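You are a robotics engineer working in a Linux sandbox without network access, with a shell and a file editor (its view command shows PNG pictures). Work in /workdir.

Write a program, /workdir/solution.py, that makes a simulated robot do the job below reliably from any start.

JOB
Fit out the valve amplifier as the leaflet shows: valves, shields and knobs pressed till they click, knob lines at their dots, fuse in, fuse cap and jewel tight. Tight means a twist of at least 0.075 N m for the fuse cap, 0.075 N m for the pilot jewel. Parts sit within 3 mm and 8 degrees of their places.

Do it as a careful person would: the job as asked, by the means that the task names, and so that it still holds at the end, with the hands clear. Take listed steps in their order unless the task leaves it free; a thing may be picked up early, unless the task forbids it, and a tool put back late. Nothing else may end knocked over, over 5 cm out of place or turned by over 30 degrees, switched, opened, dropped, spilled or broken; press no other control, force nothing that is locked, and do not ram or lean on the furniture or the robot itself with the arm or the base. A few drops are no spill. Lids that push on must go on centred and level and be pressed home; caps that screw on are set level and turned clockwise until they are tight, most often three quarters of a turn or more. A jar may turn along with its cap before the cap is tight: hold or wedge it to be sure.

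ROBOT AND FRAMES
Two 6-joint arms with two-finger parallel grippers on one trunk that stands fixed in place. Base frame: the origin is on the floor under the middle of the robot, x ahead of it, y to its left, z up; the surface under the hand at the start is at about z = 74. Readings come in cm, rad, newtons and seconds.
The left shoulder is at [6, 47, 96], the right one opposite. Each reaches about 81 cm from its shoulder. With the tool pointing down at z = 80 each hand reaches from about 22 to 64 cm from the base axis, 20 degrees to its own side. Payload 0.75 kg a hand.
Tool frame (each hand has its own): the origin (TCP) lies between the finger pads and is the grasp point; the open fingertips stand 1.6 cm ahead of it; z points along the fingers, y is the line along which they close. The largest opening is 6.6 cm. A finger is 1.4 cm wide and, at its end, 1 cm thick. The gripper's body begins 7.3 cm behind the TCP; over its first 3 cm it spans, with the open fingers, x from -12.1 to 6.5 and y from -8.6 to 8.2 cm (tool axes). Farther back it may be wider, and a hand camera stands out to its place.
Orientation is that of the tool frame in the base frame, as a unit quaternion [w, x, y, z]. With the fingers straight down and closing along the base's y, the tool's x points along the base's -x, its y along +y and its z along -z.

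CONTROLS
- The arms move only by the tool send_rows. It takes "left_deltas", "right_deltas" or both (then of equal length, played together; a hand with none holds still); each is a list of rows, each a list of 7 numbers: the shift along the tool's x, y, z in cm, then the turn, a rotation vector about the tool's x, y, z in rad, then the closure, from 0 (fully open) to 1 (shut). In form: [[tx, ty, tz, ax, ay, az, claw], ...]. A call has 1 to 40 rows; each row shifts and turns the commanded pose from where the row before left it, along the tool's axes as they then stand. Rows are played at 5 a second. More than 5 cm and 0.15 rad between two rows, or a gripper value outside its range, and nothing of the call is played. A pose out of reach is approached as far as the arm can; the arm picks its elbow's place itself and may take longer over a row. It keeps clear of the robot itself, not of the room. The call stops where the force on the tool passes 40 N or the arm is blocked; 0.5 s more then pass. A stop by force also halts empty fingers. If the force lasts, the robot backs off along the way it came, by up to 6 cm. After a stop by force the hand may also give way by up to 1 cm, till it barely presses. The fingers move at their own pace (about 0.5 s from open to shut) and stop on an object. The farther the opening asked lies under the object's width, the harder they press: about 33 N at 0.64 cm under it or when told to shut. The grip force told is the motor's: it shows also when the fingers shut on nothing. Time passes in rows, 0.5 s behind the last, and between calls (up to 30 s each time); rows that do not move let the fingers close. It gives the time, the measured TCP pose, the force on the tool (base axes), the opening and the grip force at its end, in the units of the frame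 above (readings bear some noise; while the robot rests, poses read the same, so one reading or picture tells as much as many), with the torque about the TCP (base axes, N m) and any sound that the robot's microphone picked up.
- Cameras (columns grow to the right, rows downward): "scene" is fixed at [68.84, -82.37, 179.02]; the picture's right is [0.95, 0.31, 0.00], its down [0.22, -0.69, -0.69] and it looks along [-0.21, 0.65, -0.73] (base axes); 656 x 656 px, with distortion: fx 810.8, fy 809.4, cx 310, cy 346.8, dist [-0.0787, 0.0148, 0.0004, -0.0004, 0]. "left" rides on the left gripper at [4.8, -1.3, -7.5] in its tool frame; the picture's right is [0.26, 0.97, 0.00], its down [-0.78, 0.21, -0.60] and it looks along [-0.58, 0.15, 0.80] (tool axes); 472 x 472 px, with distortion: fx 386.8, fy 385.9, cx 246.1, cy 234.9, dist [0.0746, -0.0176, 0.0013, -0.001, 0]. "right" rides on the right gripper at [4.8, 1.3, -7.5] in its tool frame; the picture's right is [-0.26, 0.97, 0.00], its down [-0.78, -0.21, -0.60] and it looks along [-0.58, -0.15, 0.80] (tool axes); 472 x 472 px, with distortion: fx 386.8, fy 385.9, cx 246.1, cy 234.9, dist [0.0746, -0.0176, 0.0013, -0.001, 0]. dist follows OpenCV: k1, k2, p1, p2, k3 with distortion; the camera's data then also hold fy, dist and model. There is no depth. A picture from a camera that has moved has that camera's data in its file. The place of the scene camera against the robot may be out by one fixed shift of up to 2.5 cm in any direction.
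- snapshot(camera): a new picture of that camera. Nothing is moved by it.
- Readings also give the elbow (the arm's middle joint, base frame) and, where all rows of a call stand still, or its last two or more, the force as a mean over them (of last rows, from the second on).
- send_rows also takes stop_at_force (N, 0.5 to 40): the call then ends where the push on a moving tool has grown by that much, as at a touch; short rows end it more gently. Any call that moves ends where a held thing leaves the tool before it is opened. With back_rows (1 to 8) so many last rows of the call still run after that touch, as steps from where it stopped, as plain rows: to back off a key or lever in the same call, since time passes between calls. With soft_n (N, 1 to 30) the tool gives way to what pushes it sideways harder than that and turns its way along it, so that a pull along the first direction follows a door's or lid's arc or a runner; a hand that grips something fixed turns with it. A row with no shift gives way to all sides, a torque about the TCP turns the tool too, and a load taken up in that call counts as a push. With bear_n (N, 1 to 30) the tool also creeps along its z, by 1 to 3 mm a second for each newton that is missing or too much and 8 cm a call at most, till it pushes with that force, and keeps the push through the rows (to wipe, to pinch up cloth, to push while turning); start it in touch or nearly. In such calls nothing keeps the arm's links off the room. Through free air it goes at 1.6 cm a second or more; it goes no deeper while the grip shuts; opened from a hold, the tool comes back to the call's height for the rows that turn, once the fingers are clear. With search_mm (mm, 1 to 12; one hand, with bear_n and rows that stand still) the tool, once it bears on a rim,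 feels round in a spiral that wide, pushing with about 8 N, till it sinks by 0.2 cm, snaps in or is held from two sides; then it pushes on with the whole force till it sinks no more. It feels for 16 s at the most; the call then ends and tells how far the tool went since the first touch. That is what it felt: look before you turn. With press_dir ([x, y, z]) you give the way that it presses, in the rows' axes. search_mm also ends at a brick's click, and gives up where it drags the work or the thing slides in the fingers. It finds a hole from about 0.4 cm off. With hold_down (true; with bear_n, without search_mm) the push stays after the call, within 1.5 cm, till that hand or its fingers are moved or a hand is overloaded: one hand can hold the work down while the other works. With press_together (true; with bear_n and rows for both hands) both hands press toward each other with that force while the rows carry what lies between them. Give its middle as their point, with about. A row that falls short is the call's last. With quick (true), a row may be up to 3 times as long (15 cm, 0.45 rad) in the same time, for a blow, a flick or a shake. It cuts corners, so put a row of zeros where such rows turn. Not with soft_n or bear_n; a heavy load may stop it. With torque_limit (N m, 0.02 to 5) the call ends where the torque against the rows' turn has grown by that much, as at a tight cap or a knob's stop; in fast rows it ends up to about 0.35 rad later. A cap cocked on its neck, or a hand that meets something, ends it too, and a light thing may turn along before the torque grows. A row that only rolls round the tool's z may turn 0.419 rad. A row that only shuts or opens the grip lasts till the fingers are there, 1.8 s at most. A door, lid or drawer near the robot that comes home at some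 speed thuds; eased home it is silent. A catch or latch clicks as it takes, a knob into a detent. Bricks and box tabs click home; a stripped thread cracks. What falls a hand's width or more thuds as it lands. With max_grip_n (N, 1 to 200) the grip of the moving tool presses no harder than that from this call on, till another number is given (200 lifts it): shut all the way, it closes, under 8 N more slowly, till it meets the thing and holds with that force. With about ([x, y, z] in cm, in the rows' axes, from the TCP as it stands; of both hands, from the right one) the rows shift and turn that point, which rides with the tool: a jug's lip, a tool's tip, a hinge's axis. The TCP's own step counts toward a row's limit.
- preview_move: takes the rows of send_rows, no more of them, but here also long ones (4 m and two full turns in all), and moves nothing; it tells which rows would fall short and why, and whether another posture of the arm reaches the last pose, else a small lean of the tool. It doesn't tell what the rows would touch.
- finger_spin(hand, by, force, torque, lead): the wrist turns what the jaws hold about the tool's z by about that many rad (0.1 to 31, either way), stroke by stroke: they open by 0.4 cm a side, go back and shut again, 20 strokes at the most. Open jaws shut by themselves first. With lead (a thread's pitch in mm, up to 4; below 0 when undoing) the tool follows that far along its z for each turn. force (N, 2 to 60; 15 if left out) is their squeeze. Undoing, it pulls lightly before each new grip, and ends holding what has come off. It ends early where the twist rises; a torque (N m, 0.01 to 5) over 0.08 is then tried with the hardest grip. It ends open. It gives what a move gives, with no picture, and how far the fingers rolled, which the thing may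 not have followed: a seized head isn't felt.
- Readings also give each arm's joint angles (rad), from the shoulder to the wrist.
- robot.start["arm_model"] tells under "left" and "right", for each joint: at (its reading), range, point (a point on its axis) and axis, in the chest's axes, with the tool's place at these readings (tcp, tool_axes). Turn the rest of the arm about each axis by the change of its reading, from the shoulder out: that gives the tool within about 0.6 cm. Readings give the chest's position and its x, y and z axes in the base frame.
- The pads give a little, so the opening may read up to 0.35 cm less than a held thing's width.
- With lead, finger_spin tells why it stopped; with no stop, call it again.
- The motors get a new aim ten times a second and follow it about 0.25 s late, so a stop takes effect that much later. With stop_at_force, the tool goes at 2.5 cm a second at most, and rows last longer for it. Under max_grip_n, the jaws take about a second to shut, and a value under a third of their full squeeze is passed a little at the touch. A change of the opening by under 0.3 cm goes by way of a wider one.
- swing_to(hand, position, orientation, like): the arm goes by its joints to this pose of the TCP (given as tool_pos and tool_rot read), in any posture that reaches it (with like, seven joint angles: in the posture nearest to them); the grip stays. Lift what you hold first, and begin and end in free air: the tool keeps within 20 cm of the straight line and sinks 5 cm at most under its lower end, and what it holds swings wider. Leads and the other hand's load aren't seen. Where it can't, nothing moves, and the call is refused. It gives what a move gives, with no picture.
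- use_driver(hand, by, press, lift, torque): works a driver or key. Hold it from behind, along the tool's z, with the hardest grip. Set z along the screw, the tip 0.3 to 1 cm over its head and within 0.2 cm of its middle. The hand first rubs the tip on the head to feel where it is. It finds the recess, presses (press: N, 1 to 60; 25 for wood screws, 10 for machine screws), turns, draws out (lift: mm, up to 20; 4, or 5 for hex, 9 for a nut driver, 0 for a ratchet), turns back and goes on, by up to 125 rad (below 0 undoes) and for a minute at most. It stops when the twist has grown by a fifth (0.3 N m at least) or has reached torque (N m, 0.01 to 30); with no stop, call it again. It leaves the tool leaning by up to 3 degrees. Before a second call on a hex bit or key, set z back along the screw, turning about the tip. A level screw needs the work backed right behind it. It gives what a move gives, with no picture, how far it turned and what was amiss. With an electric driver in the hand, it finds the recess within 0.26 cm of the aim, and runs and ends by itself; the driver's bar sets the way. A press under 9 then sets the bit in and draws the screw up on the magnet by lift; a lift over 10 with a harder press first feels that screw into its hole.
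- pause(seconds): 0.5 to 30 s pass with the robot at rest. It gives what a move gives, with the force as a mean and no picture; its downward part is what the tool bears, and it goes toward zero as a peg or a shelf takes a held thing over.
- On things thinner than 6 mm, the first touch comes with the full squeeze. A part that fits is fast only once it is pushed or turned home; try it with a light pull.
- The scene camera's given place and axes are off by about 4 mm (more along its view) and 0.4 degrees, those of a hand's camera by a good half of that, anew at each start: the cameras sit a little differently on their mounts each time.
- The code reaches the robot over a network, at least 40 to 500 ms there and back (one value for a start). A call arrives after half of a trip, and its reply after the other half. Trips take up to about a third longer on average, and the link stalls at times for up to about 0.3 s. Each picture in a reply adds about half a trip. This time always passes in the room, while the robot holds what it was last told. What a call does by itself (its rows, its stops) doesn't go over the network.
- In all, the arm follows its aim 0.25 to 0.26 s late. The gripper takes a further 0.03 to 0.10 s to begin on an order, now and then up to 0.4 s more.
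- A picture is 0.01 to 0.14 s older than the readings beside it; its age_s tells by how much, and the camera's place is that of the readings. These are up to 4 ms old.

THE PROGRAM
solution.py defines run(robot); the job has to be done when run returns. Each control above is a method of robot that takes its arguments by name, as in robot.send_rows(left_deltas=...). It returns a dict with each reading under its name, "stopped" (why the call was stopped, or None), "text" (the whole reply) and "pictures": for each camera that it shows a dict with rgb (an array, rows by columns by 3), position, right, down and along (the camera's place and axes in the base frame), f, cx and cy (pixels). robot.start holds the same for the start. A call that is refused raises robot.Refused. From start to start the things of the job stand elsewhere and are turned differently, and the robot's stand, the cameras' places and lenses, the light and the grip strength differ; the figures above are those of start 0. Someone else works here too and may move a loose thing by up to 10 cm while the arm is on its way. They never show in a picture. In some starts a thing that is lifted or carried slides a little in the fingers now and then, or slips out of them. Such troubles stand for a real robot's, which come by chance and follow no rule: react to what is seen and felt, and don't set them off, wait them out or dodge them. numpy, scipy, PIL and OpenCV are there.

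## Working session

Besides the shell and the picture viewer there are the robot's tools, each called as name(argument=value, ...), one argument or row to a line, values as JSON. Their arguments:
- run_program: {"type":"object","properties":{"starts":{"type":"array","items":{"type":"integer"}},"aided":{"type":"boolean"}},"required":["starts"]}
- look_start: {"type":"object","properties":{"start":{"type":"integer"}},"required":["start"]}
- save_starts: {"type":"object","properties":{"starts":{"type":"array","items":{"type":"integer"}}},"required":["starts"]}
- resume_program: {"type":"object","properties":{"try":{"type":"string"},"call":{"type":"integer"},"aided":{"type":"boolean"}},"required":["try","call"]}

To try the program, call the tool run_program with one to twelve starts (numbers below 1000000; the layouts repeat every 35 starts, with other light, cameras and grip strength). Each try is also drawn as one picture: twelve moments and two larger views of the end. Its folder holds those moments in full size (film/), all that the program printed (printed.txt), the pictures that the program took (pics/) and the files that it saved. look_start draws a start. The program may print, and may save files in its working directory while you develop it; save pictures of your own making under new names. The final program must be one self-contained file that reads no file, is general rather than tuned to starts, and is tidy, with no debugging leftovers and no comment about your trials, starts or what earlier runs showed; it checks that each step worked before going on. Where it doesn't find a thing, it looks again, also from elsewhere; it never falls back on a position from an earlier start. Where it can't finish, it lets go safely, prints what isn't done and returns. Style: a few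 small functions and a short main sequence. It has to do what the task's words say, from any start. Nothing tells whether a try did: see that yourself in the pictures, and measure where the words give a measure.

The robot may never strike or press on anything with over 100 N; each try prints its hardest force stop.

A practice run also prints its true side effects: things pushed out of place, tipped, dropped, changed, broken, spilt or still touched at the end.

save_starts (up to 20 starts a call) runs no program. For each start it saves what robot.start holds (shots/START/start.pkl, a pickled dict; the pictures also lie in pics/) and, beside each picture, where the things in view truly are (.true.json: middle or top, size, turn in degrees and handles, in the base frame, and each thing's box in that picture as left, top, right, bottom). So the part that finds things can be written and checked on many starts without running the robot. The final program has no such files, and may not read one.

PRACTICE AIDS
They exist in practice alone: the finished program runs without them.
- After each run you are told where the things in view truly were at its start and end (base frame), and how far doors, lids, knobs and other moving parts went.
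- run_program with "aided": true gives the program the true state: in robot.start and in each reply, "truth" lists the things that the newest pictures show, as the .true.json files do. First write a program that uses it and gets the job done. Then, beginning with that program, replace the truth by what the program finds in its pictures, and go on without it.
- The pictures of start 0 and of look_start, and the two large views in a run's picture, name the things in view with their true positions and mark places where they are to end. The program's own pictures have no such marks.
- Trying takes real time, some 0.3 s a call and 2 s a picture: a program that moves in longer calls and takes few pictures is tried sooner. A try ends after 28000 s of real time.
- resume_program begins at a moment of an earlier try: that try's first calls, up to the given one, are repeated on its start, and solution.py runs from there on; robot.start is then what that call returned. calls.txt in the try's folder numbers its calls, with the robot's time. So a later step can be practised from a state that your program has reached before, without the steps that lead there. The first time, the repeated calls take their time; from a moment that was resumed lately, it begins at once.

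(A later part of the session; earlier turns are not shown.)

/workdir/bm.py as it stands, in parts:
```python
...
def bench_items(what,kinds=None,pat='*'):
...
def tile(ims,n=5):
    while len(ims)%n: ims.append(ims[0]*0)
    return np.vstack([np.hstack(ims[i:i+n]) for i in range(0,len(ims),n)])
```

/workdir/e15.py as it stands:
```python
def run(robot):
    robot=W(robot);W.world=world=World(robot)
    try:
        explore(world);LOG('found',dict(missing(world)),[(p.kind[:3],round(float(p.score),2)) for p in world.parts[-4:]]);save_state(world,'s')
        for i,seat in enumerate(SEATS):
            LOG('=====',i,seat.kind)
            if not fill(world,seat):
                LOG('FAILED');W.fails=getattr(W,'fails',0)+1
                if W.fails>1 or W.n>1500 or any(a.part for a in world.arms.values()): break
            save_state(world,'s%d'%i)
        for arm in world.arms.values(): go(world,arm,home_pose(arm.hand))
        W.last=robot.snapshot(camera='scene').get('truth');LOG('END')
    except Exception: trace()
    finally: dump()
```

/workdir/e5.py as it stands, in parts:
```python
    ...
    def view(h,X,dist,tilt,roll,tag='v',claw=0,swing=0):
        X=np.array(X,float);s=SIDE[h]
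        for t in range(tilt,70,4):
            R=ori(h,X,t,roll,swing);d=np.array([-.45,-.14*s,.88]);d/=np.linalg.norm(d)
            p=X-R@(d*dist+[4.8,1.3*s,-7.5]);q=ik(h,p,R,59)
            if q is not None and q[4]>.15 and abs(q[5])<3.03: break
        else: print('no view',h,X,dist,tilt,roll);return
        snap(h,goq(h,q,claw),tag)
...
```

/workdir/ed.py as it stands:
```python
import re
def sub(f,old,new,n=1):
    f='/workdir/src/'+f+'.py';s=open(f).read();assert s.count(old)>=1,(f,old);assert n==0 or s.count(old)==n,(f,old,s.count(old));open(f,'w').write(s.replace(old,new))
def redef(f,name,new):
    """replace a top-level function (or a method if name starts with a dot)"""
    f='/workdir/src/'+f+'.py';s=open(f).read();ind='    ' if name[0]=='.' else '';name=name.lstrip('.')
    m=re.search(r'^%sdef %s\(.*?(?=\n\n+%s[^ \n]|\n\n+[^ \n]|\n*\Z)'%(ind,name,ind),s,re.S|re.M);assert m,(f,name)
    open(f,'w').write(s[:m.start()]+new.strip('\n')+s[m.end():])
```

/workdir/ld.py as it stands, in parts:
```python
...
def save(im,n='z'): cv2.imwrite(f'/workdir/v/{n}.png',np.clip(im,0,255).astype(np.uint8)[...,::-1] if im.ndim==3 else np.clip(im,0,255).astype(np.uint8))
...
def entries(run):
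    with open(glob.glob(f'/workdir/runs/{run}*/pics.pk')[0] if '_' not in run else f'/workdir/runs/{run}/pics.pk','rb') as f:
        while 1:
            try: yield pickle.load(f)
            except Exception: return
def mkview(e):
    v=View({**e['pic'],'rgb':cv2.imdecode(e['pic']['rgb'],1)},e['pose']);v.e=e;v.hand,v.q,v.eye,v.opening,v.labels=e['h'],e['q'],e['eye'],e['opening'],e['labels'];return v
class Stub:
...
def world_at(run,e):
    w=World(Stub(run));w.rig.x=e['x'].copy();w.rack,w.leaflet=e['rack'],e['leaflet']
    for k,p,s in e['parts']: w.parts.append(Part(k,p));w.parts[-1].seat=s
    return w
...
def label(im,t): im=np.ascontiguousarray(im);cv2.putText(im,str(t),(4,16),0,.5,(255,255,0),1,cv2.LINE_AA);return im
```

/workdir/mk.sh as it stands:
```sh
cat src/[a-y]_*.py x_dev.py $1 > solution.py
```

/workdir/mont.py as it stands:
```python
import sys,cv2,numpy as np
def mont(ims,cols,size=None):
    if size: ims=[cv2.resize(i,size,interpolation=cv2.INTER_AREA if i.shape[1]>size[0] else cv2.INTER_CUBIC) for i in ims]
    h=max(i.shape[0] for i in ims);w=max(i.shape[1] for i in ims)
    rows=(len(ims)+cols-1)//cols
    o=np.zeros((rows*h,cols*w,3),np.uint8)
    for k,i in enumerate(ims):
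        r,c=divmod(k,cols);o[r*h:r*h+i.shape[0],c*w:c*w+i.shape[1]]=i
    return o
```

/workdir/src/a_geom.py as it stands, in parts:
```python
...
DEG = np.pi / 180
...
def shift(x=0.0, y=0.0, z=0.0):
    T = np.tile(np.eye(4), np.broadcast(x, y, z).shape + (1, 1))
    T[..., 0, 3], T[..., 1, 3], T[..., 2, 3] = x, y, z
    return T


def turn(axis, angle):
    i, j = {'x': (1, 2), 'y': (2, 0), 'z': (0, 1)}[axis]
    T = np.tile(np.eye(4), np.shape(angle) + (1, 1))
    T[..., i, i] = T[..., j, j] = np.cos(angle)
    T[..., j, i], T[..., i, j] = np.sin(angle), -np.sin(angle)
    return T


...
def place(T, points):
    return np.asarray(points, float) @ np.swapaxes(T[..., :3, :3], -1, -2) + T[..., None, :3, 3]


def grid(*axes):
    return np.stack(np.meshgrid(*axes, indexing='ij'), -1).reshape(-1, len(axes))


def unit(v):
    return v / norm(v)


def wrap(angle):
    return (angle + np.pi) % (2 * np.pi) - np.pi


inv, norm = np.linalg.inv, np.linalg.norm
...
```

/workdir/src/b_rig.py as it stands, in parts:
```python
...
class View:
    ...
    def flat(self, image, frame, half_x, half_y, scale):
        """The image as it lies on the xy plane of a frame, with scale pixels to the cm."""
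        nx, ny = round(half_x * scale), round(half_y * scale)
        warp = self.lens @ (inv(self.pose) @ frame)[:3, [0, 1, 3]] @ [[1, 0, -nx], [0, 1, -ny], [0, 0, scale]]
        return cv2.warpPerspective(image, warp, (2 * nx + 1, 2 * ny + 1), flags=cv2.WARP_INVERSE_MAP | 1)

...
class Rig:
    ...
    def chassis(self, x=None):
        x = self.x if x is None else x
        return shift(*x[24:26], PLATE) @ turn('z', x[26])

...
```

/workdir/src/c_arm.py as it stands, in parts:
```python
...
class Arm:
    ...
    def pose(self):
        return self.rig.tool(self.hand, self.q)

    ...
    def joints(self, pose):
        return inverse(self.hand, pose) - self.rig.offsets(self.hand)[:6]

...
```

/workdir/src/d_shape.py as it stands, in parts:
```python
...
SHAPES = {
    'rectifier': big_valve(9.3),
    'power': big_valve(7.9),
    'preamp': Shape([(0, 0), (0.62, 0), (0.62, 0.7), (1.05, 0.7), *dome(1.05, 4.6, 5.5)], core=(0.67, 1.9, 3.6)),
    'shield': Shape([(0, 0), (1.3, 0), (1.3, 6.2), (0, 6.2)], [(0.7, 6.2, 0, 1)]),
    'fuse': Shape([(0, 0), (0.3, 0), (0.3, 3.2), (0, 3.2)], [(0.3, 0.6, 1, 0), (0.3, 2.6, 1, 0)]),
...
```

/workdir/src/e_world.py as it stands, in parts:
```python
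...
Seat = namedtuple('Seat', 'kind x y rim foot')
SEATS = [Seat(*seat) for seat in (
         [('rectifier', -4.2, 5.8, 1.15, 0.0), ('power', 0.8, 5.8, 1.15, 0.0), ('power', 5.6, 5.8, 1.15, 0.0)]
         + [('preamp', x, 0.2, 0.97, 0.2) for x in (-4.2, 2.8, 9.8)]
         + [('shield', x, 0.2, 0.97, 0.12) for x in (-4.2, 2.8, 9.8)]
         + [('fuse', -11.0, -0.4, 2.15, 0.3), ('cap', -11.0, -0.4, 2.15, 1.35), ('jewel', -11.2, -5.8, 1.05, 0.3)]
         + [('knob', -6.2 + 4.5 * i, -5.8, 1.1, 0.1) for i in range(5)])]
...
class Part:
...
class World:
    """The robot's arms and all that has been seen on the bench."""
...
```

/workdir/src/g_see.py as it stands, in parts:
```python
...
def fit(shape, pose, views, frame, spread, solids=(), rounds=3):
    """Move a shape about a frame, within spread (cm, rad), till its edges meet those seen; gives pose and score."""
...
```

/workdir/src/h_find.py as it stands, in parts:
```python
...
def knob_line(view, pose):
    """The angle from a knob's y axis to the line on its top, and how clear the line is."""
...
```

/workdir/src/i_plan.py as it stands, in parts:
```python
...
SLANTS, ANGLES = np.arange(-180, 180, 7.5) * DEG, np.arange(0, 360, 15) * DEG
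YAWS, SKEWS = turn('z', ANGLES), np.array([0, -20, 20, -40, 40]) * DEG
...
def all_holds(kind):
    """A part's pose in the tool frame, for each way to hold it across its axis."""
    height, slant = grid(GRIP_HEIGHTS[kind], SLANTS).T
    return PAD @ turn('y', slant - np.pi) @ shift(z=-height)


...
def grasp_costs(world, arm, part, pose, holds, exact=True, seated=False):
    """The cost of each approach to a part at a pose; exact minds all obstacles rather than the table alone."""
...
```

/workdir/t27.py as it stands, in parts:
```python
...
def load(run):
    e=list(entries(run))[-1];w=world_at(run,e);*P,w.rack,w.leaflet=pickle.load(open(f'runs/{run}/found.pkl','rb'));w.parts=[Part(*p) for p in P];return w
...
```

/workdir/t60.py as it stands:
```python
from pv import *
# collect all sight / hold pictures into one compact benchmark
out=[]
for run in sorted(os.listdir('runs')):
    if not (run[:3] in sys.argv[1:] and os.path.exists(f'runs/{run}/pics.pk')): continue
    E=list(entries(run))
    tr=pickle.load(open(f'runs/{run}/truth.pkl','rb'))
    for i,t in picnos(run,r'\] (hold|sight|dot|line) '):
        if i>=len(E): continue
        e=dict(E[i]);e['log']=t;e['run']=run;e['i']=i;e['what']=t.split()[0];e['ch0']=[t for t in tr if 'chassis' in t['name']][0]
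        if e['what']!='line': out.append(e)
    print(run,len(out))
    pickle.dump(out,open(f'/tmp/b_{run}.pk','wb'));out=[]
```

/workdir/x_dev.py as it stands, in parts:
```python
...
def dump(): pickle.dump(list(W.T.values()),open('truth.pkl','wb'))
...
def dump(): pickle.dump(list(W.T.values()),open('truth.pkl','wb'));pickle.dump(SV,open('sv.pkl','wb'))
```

```bash
cd /workdir; export OMP_NUM_THREADS=1; cat ld.py pv.py; sh mk.sh e15.py; python t60.py 036 | tail -3; cat > t66.py <<'EOF'
from bm import *
ims=[];R=[]
for e,w,T,kind,part,t,c in bench_items('dot'):
    if kind!='knob' or not t: continue
    v=mkview(e);pose=fit(part.shape,part.pose,[v],part.pose,[.1,.1,.05,0,0,0])[0];line,clear=knob_line(v,pose)
    ch=[u for u in e['truth'] if 'chassis' in u['name']]
    true=(t['yaw']-(ch[0] if ch else e['ch0'])['yaw']+180)%360-180
    eye=place(inv(pose),[v.pose[:3,3]])[0]
    R.append((e,pose,true))
    print(e['run'][9:],e['i'],'line %.0f true %.0f err %.0f'%(line/DEG,true,line/DEG-true),'eye',eye.round())
    if len(ims)<24 and len(R)%3==0: ims.append(label(np.ascontiguousarray(v.flat(v.rgb,pose@shift(z=1.7),1.5,1.5,70)[::-1]),'%d %d,%d'%(true,eye[0],eye[1])))
save(tile(ims,6));pickle.dump(R,open('/tmp/dots.pk','wb'))
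EOF
python t66.py | awk 'NR%2==0' | head -50
```

```text
import glob,pickle,sys,time,os
for f in sorted(glob.glob('/workdir/src/[a-y]_*.py')): exec(compile(open(f).read(),f,'exec'))
np.set_printoptions(linewidth=200,suppress=True,precision=2)
from mont import mont
def LOG(*a): print(*a,end=" ")
def save(im,n='z'): cv2.imwrite(f'/workdir/v/{n}.png',np.clip(im,0,255).astype(np.uint8)[...,::-1] if im.ndim==3 else np.clip(im,0,255).astype(np.uint8))
KIND={'rectifier valve':'rectifier','power valve':'power','preamp valve':'preamp','valve shield':'shield','glass fuse':'fuse','fuse cap':'cap','pilot jewel':'jewel','pointer knob':'knob'}
def entries(run):
    with open(glob.glob(f'/workdir/runs/{run}*/pics.pk')[0] if '_' not in run else f'/workdir/runs/{run}/pics.pk','rb') as f:
        while 1:
            try: yield pickle.load(f)
            except Exception: return
def mkview(e):
    v=View({**e['pic'],'rgb':cv2.imdecode(e['pic']['rgb'],1)},e['pose']);v.e=e;v.hand,v.q,v.eye,v.opening,v.labels=e['h'],e['q'],e['eye'],e['opening'],e['labels'];return v
class Stub:
    def __init__(s,run): s.start=pickle.load(open(f'/workdir/runs/{run}/start.pkl','rb'))
def world_at(run,e):
    w=World(Stub(run));w.rig.x=e['x'].copy();w.rack,w.leaflet=e['rack'],e['leaflet']
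    for k,p,s in e['parts']: w.parts.append(Part(k,p));w.parts[-1].seat=s
    return w
def draw(v,shapes,k=1,solids=None):
    im=cv2.resize(v.rgb,None,fx=k,fy=k,interpolation=cv2.INTER_CUBIC)
    for s,p,*c in shapes:
        P=s.edges(p,v.pose[:3,3])[0];ok=v.shows(P) if solids is None else in_sight(v,P,solids)
        for u,o in zip((v.pixels(P)+.5)*k-.5,ok):
            if abs(u).max()<3000: cv2.circle(im,(int(u[0]*16),int(u[1]*16)),12,(c[0] if c else (0,255,0)) if o else (0,90,255),-1,cv2.LINE_AA,4)
    return im
def crop(v,c,half,out=280,shapes=(),img=None):
    uv=v.pixels(np.array([c]))[0];r=half*v.lens[0,0]/norm(v.pose[:3,3]-c);k=out/2/r
    im=cv2.warpAffine(np.float32(v.rgb if img is None else img),np.array([[k,0,out/2-k*uv[0]],[0,k,out/2-k*uv[1]]]),(out,out),flags=cv2.INTER_CUBIC)
    im=np.clip(im*(240/max(30,np.percentile(im,99.5))),0,255).astype(np.uint8)
    if im.ndim==2: im=np.dstack([im]*3)
    for s,p,*col in shapes:
        P=s.edges(p,v.pose[:3,3])[0]
        for u,o in zip((v.pixels(P)-uv)*k+out/2,v.shows(P)):
            if abs(u).max()<3000: cv2.circle(im,(int(u[0]*16),int(u[1]*16)),14,(col[0] if col else (0,255,0)) if o else (0,90,255),-1,cv2.LINE_AA,4)
    return im
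def label(im,t): im=np.ascontiguousarray(im);cv2.putText(im,str(t),(4,16),0,.5,(255,255,0),1,cv2.LINE_AA);return im
from ld import *
import re
def picnos(run,rx):
    out=[];last=None
    for l in open(f'runs/{run}/log.txt'):
        m=re.match(r'\[\d+ \d+s\] pic (\d+)',l)
        if m: last=int(m.group(1))
        elif re.search(rx,l): out.append((last,l.split('] ',1)[1].strip()))
    return out
_c={}
def ent(run,i):
    if run not in _c: _c.clear();_c[run]=list(entries(run))
    return _c[run][i]
def tool_of(run,e):
    w=world_at(run,e);return w,w.rig.tool(e['h'],e['q'])
def show(run,i,half=7,out=330):
    e=ent(run,i);v=mkview(e);w,T=tool_of(run,e);v=v.moved(T@e['eye'])
    if e['held']: sh=[(SHAPES[e['held'][0]],T@e['held'][1])];c=(T@PAD)[:3,3]
    else:
        c=(T@shift(z=BACK)@PAD)[:3,3];p=min((p for p in w.parts if p.pose is not None),key=lambda p:norm(p.middle-c));sh=[(p.shape,p.pose)]
    im=draw(v,sh,1);return label(cv2.resize(im,(out,out),interpolation=cv2.INTER_AREA),'%s %d'%(run[4:],i))
if __name__=='__main__':
    ims=[]
    for a in sys.argv[1:]:
        run,rx,*k=a.split('@');P=picnos(run,rx);k=eval(k[0]) if k else [0]
        for j in k: print(run,P[j]);ims.append(show(run,P[j][0],out=420))
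    while len(ims)%4: ims.append(ims[0]*0)
    save(np.vstack([np.hstack(ims[i:i+4]) for i in range(0,len(ims),4)]))
036_start4 23
036_start5 47
036_start7 6Traceback (most recent call last):
  File "/workdir/t66.py", line 3, in <module>
    for e,w,T,kind,part,t,c in bench_items('dot'):
                               ~~~~~~~~~~~^^^^^^^
  File "/workdir/bm.py", line 8, in bench_items
    w=world_at(e['run'],e);T=w.rig.tool(e['h'],e['q'])
  File "/workdir/ld.py", line 18, in world_at
    w=World(Stub(run));w.rig.x=e['x'].copy();w.rack,w.leaflet=e['rack'],e['leaflet']
  File "/workdir/src/e_world.py", line 69, in __init__
    self.arms = {hand: Arm(robot, self.rig, hand) for hand in SIDE}
                       ~~~^^^^^^^^^^^^^^^^^^^^^^^
  File "/workdir/src/c_arm.py", line 18, in __init__
    self.take_charge()
    ~~~~~~~~~~~~~~~~^^
  File "/workdir/src/c_arm.py", line 63, in take_charge
    with suppress(self.robot.Refused):
                  ^^^^^^^^^^^^^^^^^^
AttributeError: 'Stub' object has no attribute 'Refused'
```

```bash
cd /workdir; export OMP_NUM_THREADS=1; sed -i "s/^def LOG(\*a): print/Arm.take_charge=lambda s:setattr(s,'aim',s.q)\ndef LOG(*a): print/" ld.py; python t66.py | awk 'NR%2==0' | head -50
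```

```text
11 81 line -1 true 4 err -5 eye [-6. -6. 17.]
11 88 line 13 true 4 err 9 eye [11. -7. 16.]
11 98 line 10 true 4 err 6 eye [ 8. -4. 18.]
11 122 line -149 true -152 err 3 eye [-1. -6. 18.]
11 126 line -25 true -29 err 4 eye [ 4. -4. 18.]
11 130 line 6 true 3 err 3 eye [ 4. -4. 18.]
14 98 line -2 true 2 err -4 eye [-1. -9. 17.]
14 115 line 7 true 4 err 3 eye [ 8. -9. 16.]
14 123 line -51 true -57 err 6 eye [ 3. -8. 16.]
14 127 line -3 true -6 err 3 eye [ 3. -9. 16.]
20 87 line 6 true 11 err -5 eye [-8. -2. 16.]
20 98 line 132 true -107 err 239 eye [-4.  3. 17.]
20 100 line 105 true 19 err 86 eye [-9.  8. 15.]
```

View /workdir/v/z.png

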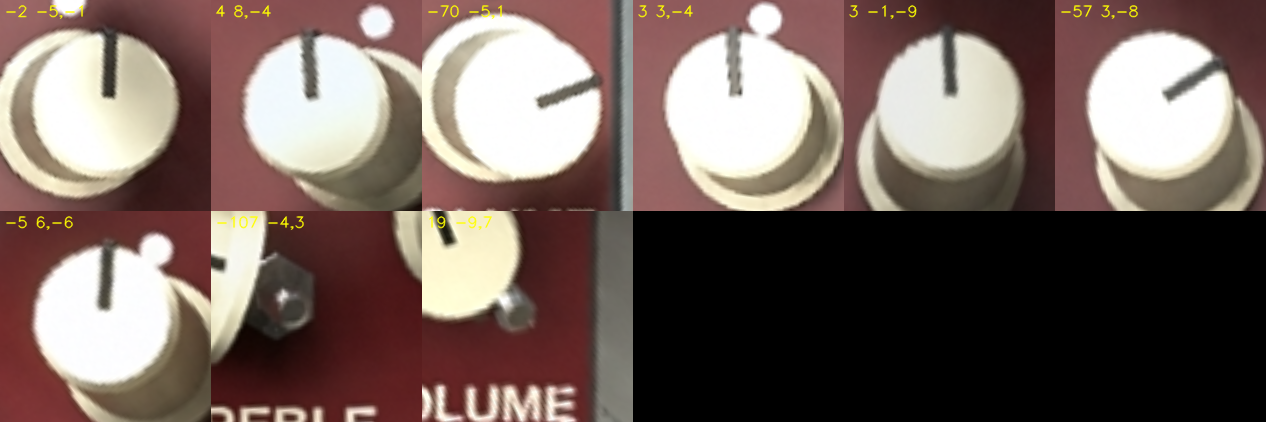

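```bash
cd /workdir; export OMP_NUM_THREADS=1; python - <<'EOF'
from ed import *
redef('h_find','knob_line','''
def knob_line(view, pose):
    """The angle from a knob's y axis to the line on its top, and how clear the line is."""
    grey = np.log(view.flat(np.float32(view.rgb).mean(2), pose @ shift(z=1.74), 1.6, 1.6, 40) + 5)
    dark = cv2.morphologyEx(cv2.GaussianBlur(grey, (0, 0), 1), cv2.MORPH_BLACKHAT, cv2.getStructuringElement(2, (19, 19)))
    along, across = np.linspace(0.2, 0.82, 12), np.linspace(-0.2, 0.2, 21)

    def strips(frames, across):
        x, y, _ = np.moveaxis(place(frames, grid(across, along, [0])), -1, 0) * 40 + 64
        return map_coordinates(dark, [y, x], order=1).reshape(-1, len(along))

    angle, offset = grid(np.arange(-180, 180, 4) * DEG, np.arange(-5, 6) * 0.05).T
    clear = np.percentile(strips(turn('z', angle) @ shift(offset), [0]), 20, axis=1) * (1 - abs(offset))
    frame = turn('z', angle[clear.argmax()]) @ shift(offset[clear.argmax()])
    for _ in range(2):
        weights = np.maximum(strips(frame, across) - 0.4 * clear.max(), 1e-6)
        slope, start = np.polyfit(along, across @ weights / weights.sum(0), 1)
        frame = frame @ shift(start) @ turn('z', -slope)
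    return np.arctan2(frame[1, 0], frame[0, 0]), clear.max() * (unit(place(inv(pose), [view.pose[:3, 3]])[0])[2] > 0.3)
''')
EOF
cat > t67.py <<'EOF'
from bm import *
ims=[]
for what in ('dot','sight','hold'):
  out=[]
  for e,w,T,kind,part,t,c in bench_items(what,['knob']):
    if not t or t.get('tilt',0)>12: continue
    v=mkview(e);pose=part.pose if part else v.pose@inv(e['eye'])@e['held'][1]
    if pose[2,2]<.9: continue
    pose=fit(SHAPES['knob'],pose,[v],pose,[.15,.15,.05,0,0,0])[0];line,clear=knob_line(v,pose)
    true=(t['yaw']-e['ch0']['yaw']+180)%360-180;y=(inv(w.rig.chassis())@pose@turn('z',line))
    err=wrap(np.arctan2(y[1,0],y[0,0])-true*DEG)/DEG;out.append('%.0f(%.1f)'%(err,clear))
    if abs(err)>4 and len(ims)<24: ims.append(label(np.ascontiguousarray(v.flat(v.rgb,pose@shift(z=1.7),1.5,1.5,70)[::-1]),'%s %d %.1f'%(what,err,clear)))
  print(what,*out)
save(tile(ims,8))
EOF
python t67.py
```

```text
dot 1(0.7) 1(0.8) 0(1.2) -0(0.9) 1(1.2) 1(0.9) -0(0.7) -0(0.6) 1(0.9) 1(0.6) -0(0.9) 0(0.6) 2(0.8) 2(1.1) 3(1.1) 2(0.9) 3(1.8) 3(0.9) 2(1.6) 3(1.1) 1(1.2) 1(1.5) 0(1.0) 96(0.1) 115(0.1)
sight 0(0.9) 1(1.6) 2(0.5) 1(0.6) 1(0.8) 2(0.4) 1(0.7) 2(1.3) 2(1.5) 3(1.4) 3(1.7) 0(1.5) 1(1.5) 0(1.5) 1(1.5)
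hold 0(0.9) -1(0.9) 0(1.0) -1(0.9) 1(0.3) 1(0.3) -23(0.0) 2(0.3) 1(0.3) -2(0.3) -2(0.4) -180(1.2) -20(0.0) -4(0.0) 1(0.5) 3(1.3) 3(1.2) 3(1.3) 2(1.2) 2(1.3) 3(1.3) 3(0.5) 3(0.5) 2(0.7) 2(0.9) -0(1.6) -0(1.5) 1(1.3) 1(1.4) 0(1.3) 1(1.4) -0(1.5) 0(1.5) 0(1.2) 0(1.3) 1(1.0) 1(1.0) 1(1.0) 1(0.9) 1(0.9)
```

View /workdir/v/z.png

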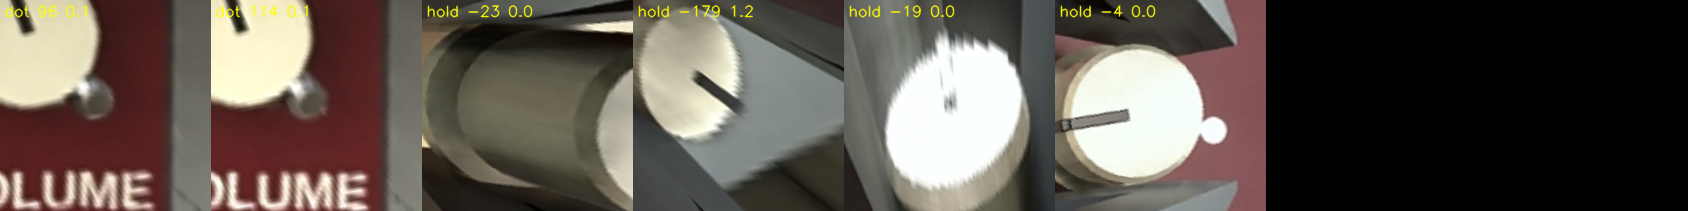

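```bash
cd /workdir; export OMP_NUM_THREADS=1; grep -h HEARD runs/03*/log.txt | sed 's/.*HEARD//' | sort | uniq -c; grep -h STOP runs/036*/log.txt | sed 's/.*STOP//; s/row [0-9]*//; s/[0-9.]* N/N/' | cut -c1-170 | sort | uniq -c; cat pt.sh; python - <<'EOF'
from ld import *
for run in ['036_start1','036_start14','036_start20','036_start28','036_start29','036_start33']:
    E=[e for e in entries(run)]
    for kind in ('cap','jewel'):
        e=next((e for e in E if any(k==kind and s for k,p,s in e['parts'])),None)
        if e is None: continue
        w=world_at(run,e);part=next(p for p in w.parts if p.kind==kind);holds=all_holds(kind);arm=w.arms['right']
        c=grasp_costs(w,arm,part,part.pose,holds,True,True);T=part.pose@YAWS@inv(holds)[:,None];q=arm.joints(T)
        q4=minimum_filter1d(q[...,4],5,mode='wrap');out=[]
        for h in range(48):
            if c[h].min()<np.inf:
                j=c[h].argmin();cc=np.where(q4[h]>.5,c[h],np.inf);out.append('%d:%.1f/q%.2f/%.1f'%(SLANTS[h]/DEG,c[h,j],q4[h,j],cc.min()))
        print(run,kind,*out)
EOF
```

```text
     37  pop
    188  snap
      1  thud
      1  stopped in  (left hand): the force on the tool passed its limit at N (the readings are from after the stop); the commanded pose is now the measured one
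      1  stopped in  (left hand): the held thing left the tool; the commanded pose is now the measured one
      2  stopped in  (right hand): the arm was blocked (hand on something outside); the commanded pose is now the measured one
      1  stopped in  (right hand): the arm was blocked; the commanded pose is now the measured one
      7  stopped in  (right hand): the force on the tool passed its limit at N (the readings are from after the stop); the commanded pose is now the measured one
     22  stopped in  (right hand): the held thing left the tool; the commanded pose is now the measured one
export OMP_NUM_THREADS=1; (python t41.py "${1:-list(range(35))}[::2]" ${2:-12} > /tmp/a.txt 2>&1 &  python t41.py "${1:-list(range(35))}[1::2]" ${2:-12} > /tmp/b.txt 2>&1; wait); sort -n /tmp/a.txt /tmp/b.txt | grep -v 's $'Traceback (most recent call last):
  File "<stdin>", line 3, in <module>
  File "/workdir/ld.py", line 10, in entries
    with open(glob.glob(f'/workdir/runs/{run}*/pics.pk')[0] if '_' not in run else f'/workdir/runs/{run}/pics.pk','rb') as f:
         ~~~~^^^^^^^^^^^^^^^^^^^^^^^^^^^^^^^^^^^^^^^^^^^^^^^^^^^^^^^^^^^^^^^^^^^^^^^^^^^^^^^^^^^^^^^^^^^^^^^^^^^^^^^^^^
FileNotFoundError: [Errno 2] No such file or directory: '/workdir/runs/036_start1/pics.pk'
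```

```bash
cd /workdir; export OMP_NUM_THREADS=1; cat > t68.py <<'EOF'
from ld import *
def ck(run,name):
    d=pickle.load(open(f'runs/{run}/{name}.ck','rb'));w=World(Stub(run));w.rig.x=d['x'];w.rack,w.leaflet=d['rack'],d['leaflet'];w.table=w.rack
    for k,p,s in d['parts']: w.parts.append(Part(k,p));w.parts[-1].seat=s and Seat(*s)
    return w
if __name__=='__main__':
  for run in ['036_start1','036_start14','036_start20','036_start28','036_start29','036_start33','036_start11','036_start24']:
    w=ck(run,'s9')
    for seat in SEATS[10:12]:
        kind=seat.kind;part=Part(kind,w.seat(seat));holds=all_holds(kind);arm=w.arms['right']
        c=grasp_costs(w,arm,part,part.pose,holds,True,True);T=part.pose@YAWS@inv(holds)[:,None];q=arm.joints(T)
        q4=minimum_filter1d(q[...,4],5,mode='wrap');out=[]
        for h in range(48):
            if c[h].min()<np.inf:
                j=c[h].argmin();cc=np.where(q4[h]>.45,c[h],np.inf);out.append('%d:%.1f/y%d/q%.2f/%.1f'%(SLANTS[h]/DEG,c[h,j],j*15,q4[h,j],cc.min()))
        print(run,kind,*out)
EOF
python t68.py
```

```text
036_start1 cap -37:2.1/y255/q0.17/inf -29:1.1/y270/q0.37/inf -22:2.1/y270/q0.58/2.1 7:10.1/y90/q1.02/10.1 14:5.3/y90/q0.81/5.3 22:1.4/y90/q0.60/1.4 29:0.8/y90/q0.39/inf 37:1.7/y90/q0.19/inf
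036_start1 jewel -45:2.4/y195/q0.62/2.4 -37:1.9/y195/q0.56/1.9 -29:1.4/y180/q0.75/1.4 -22:0.9/y135/q1.21/0.9 -14:0.6/y120/q1.23/0.6 -7:0.4/y120/q1.13/0.4 0:0.2/y90/q1.05/0.2 7:0.4/y90/q0.85/0.4 14:0.7/y90/q0.65/0.7 22:1.1/y90/q0.45/1.1 29:1.6/y150/q0.55/1.6 37:2.1/y15/q0.56/2.1 45:2.6/y0/q0.83/2.6 52:3.4/y15/q0.72/3.4 59:4.0/y15/q0.86/4.0 67:6.0/y15/q1.00/6.0
036_start14 cap -37:1.9/y255/q0.20/inf -29:1.1/y270/q0.40/inf -22:1.2/y270/q0.61/1.2 -14:5.4/y270/q0.82/5.4 -7:10.9/y270/q1.04/10.9 7:10.1/y90/q1.06/10.1 14:5.3/y90/q0.85/5.3 22:1.4/y90/q0.63/1.4 29:0.8/y90/q0.42/inf 37:1.6/y90/q0.22/inf
036_start14 jewel -45:2.4/y195/q0.60/2.4 -37:1.9/y195/q0.55/1.9 -29:1.4/y180/q0.76/1.4 -22:1.0/y135/q1.23/1.0 -14:0.7/y120/q1.26/0.7 -7:0.4/y120/q1.17/0.4 0:0.3/y90/q1.08/0.3 7:0.4/y90/q0.89/0.4 14:0.7/y90/q0.68/0.7 22:1.1/y90/q0.48/1.1 29:1.5/y135/q0.41/1.5 37:2.1/y15/q0.56/2.1 45:2.7/y0/q0.82/2.7 52:3.4/y15/q0.70/3.4 59:4.0/y15/q0.83/4.0
036_start20 cap 7:10.1/y90/q1.06/10.1 14:5.3/y90/q0.84/5.3 22:1.4/y90/q0.63/1.4 29:0.9/y90/q0.41/inf 37:1.6/y90/q0.19/inf
036_start20 jewel -52:8.7/y195/q0.64/8.7 -45:2.6/y195/q0.52/2.6 -37:1.9/y195/q0.46/1.9 -29:1.4/y180/q0.67/1.4 -22:1.0/y135/q1.17/1.0 -14:0.7/y120/q1.22/0.7 -7:0.4/y120/q1.14/0.4 0:0.2/y75/q1.09/0.2 7:0.4/y75/q0.89/0.4 14:0.7/y75/q0.68/0.7 22:1.0/y75/q0.48/1.0 29:1.5/y15/q0.50/1.5 37:2.1/y15/q0.46/2.1 45:2.7/y0/q0.72/2.7 52:3.6/y15/q0.63/3.6 59:4.3/y0/q0.92/4.3 67:10.4/y0/q1.05/10.4
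036_start28 cap -45:2.5/y255/q0.14/inf -37:3.2/y255/q0.37/inf 14:5.9/y90/q1.14/5.9 22:1.4/y90/q0.87/1.4 29:0.8/y90/q0.63/0.8 37:1.5/y90/q0.39/inf 45:2.1/y75/q0.17/inf
036_start28 jewel -45:2.9/y210/q0.46/2.9 -37:1.9/y210/q0.49/1.9 -29:1.4/y210/q0.60/1.4 -22:1.1/y210/q0.75/1.1 -14:0.9/y210/q0.93/0.9 -7:0.6/y330/q1.14/0.6 0:0.4/y15/q1.36/0.4 7:0.4/y90/q1.12/0.4 14:0.7/y90/q0.89/0.7 22:1.0/y90/q0.66/1.0 29:1.4/y90/q0.44/1.5 37:2.1/y30/q0.50/2.1 45:2.9/y30/q0.47/2.9 52:4.7/y30/q0.52/4.7
036_start29 cap -37:1.6/y255/q0.34/inf -29:2.0/y270/q0.56/2.0 -22:2.5/y270/q0.80/2.5 14:5.7/y90/q1.09/5.7 22:1.4/y90/q0.83/1.4 29:0.8/y90/q0.59/0.8 37:1.5/y90/q0.36/inf 45:2.2/y75/q0.15/inf
036_start29 jewel -52:3.1/y210/q0.46/3.1 -45:2.5/y210/q0.38/inf -37:1.8/y210/q0.41/inf -29:1.4/y210/q0.53/1.4 -22:1.1/y210/q0.69/1.1 -14:0.8/y330/q0.93/0.8 -7:0.6/y195/q1.12/0.6 0:0.3/y90/q1.33/0.3 7:0.4/y90/q1.08/0.4 14:0.7/y75/q0.85/0.7 22:1.0/y75/q0.63/1.0 29:1.4/y75/q0.41/1.5 37:1.9/y30/q0.42/inf 45:2.7/y30/q0.38/inf 52:3.4/y30/q0.45/inf
036_start33 cap -37:2.0/y255/q0.18/inf -29:1.1/y270/q0.38/inf -22:1.6/y270/q0.60/1.6 -14:5.4/y270/q0.81/5.4 -7:10.9/y270/q1.03/10.9 7:10.1/y90/q1.05/10.1 14:5.3/y90/q0.83/5.3 22:1.4/y90/q0.62/1.4 29:0.8/y90/q0.41/inf 37:1.7/y90/q0.20/inf
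036_start33 jewel -52:12.8/y195/q0.70/12.8 -45:2.4/y195/q0.60/2.4 -37:1.9/y195/q0.56/1.9 -29:1.4/y180/q0.76/1.4 -22:1.0/y135/q1.24/1.0 -14:0.7/y120/q1.26/0.7 -7:0.4/y120/q1.16/0.4 0:0.2/y90/q1.08/0.2 7:0.4/y90/q0.87/0.4 14:0.7/y90/q0.67/0.7 22:1.1/y90/q0.47/1.1 29:1.5/y150/q0.55/1.5 37:2.1/y15/q0.56/2.1 45:2.6/y0/q0.82/2.6 52:3.3/y15/q0.70/3.3 59:4.0/y15/q0.82/4.0
036_start11 cap -45:2.1/y255/q0.27/inf -37:2.6/y255/q0.50/2.6 29:2.1/y90/q0.79/2.1 37:1.4/y90/q0.53/1.4 45:1.7/y75/q0.30/inf
036_start11 jewel -45:3.0/y225/q0.18/inf -37:2.2/y240/q0.30/inf -29:2.5/y225/q0.55/2.5 -22:3.5/y225/q0.77/3.5 14:1.0/y90/q1.05/1.0 22:1.0/y90/q0.79/1.0 29:1.4/y90/q0.56/1.4 37:1.9/y60/q0.33/inf 45:3.1/y45/q0.19/inf
036_start24 cap -45:3.2/y255/q0.28/inf 29:2.0/y90/q0.79/2.0 37:1.6/y75/q0.54/1.6 45:1.7/y75/q0.30/inf
036_start24 jewel -45:2.8/y300/q0.27/inf -37:2.3/y300/q0.40/inf -29:2.1/y300/q0.59/2.1 -22:2.1/y300/q0.81/2.1 7:1.4/y75/q1.35/1.4 14:0.7/y75/q1.06/0.7 22:1.0/y75/q0.81/1.0 29:1.4/y75/q0.57/1.4 37:1.9/y45/q0.34/inf 45:3.0/y120/q0.28/inf
```

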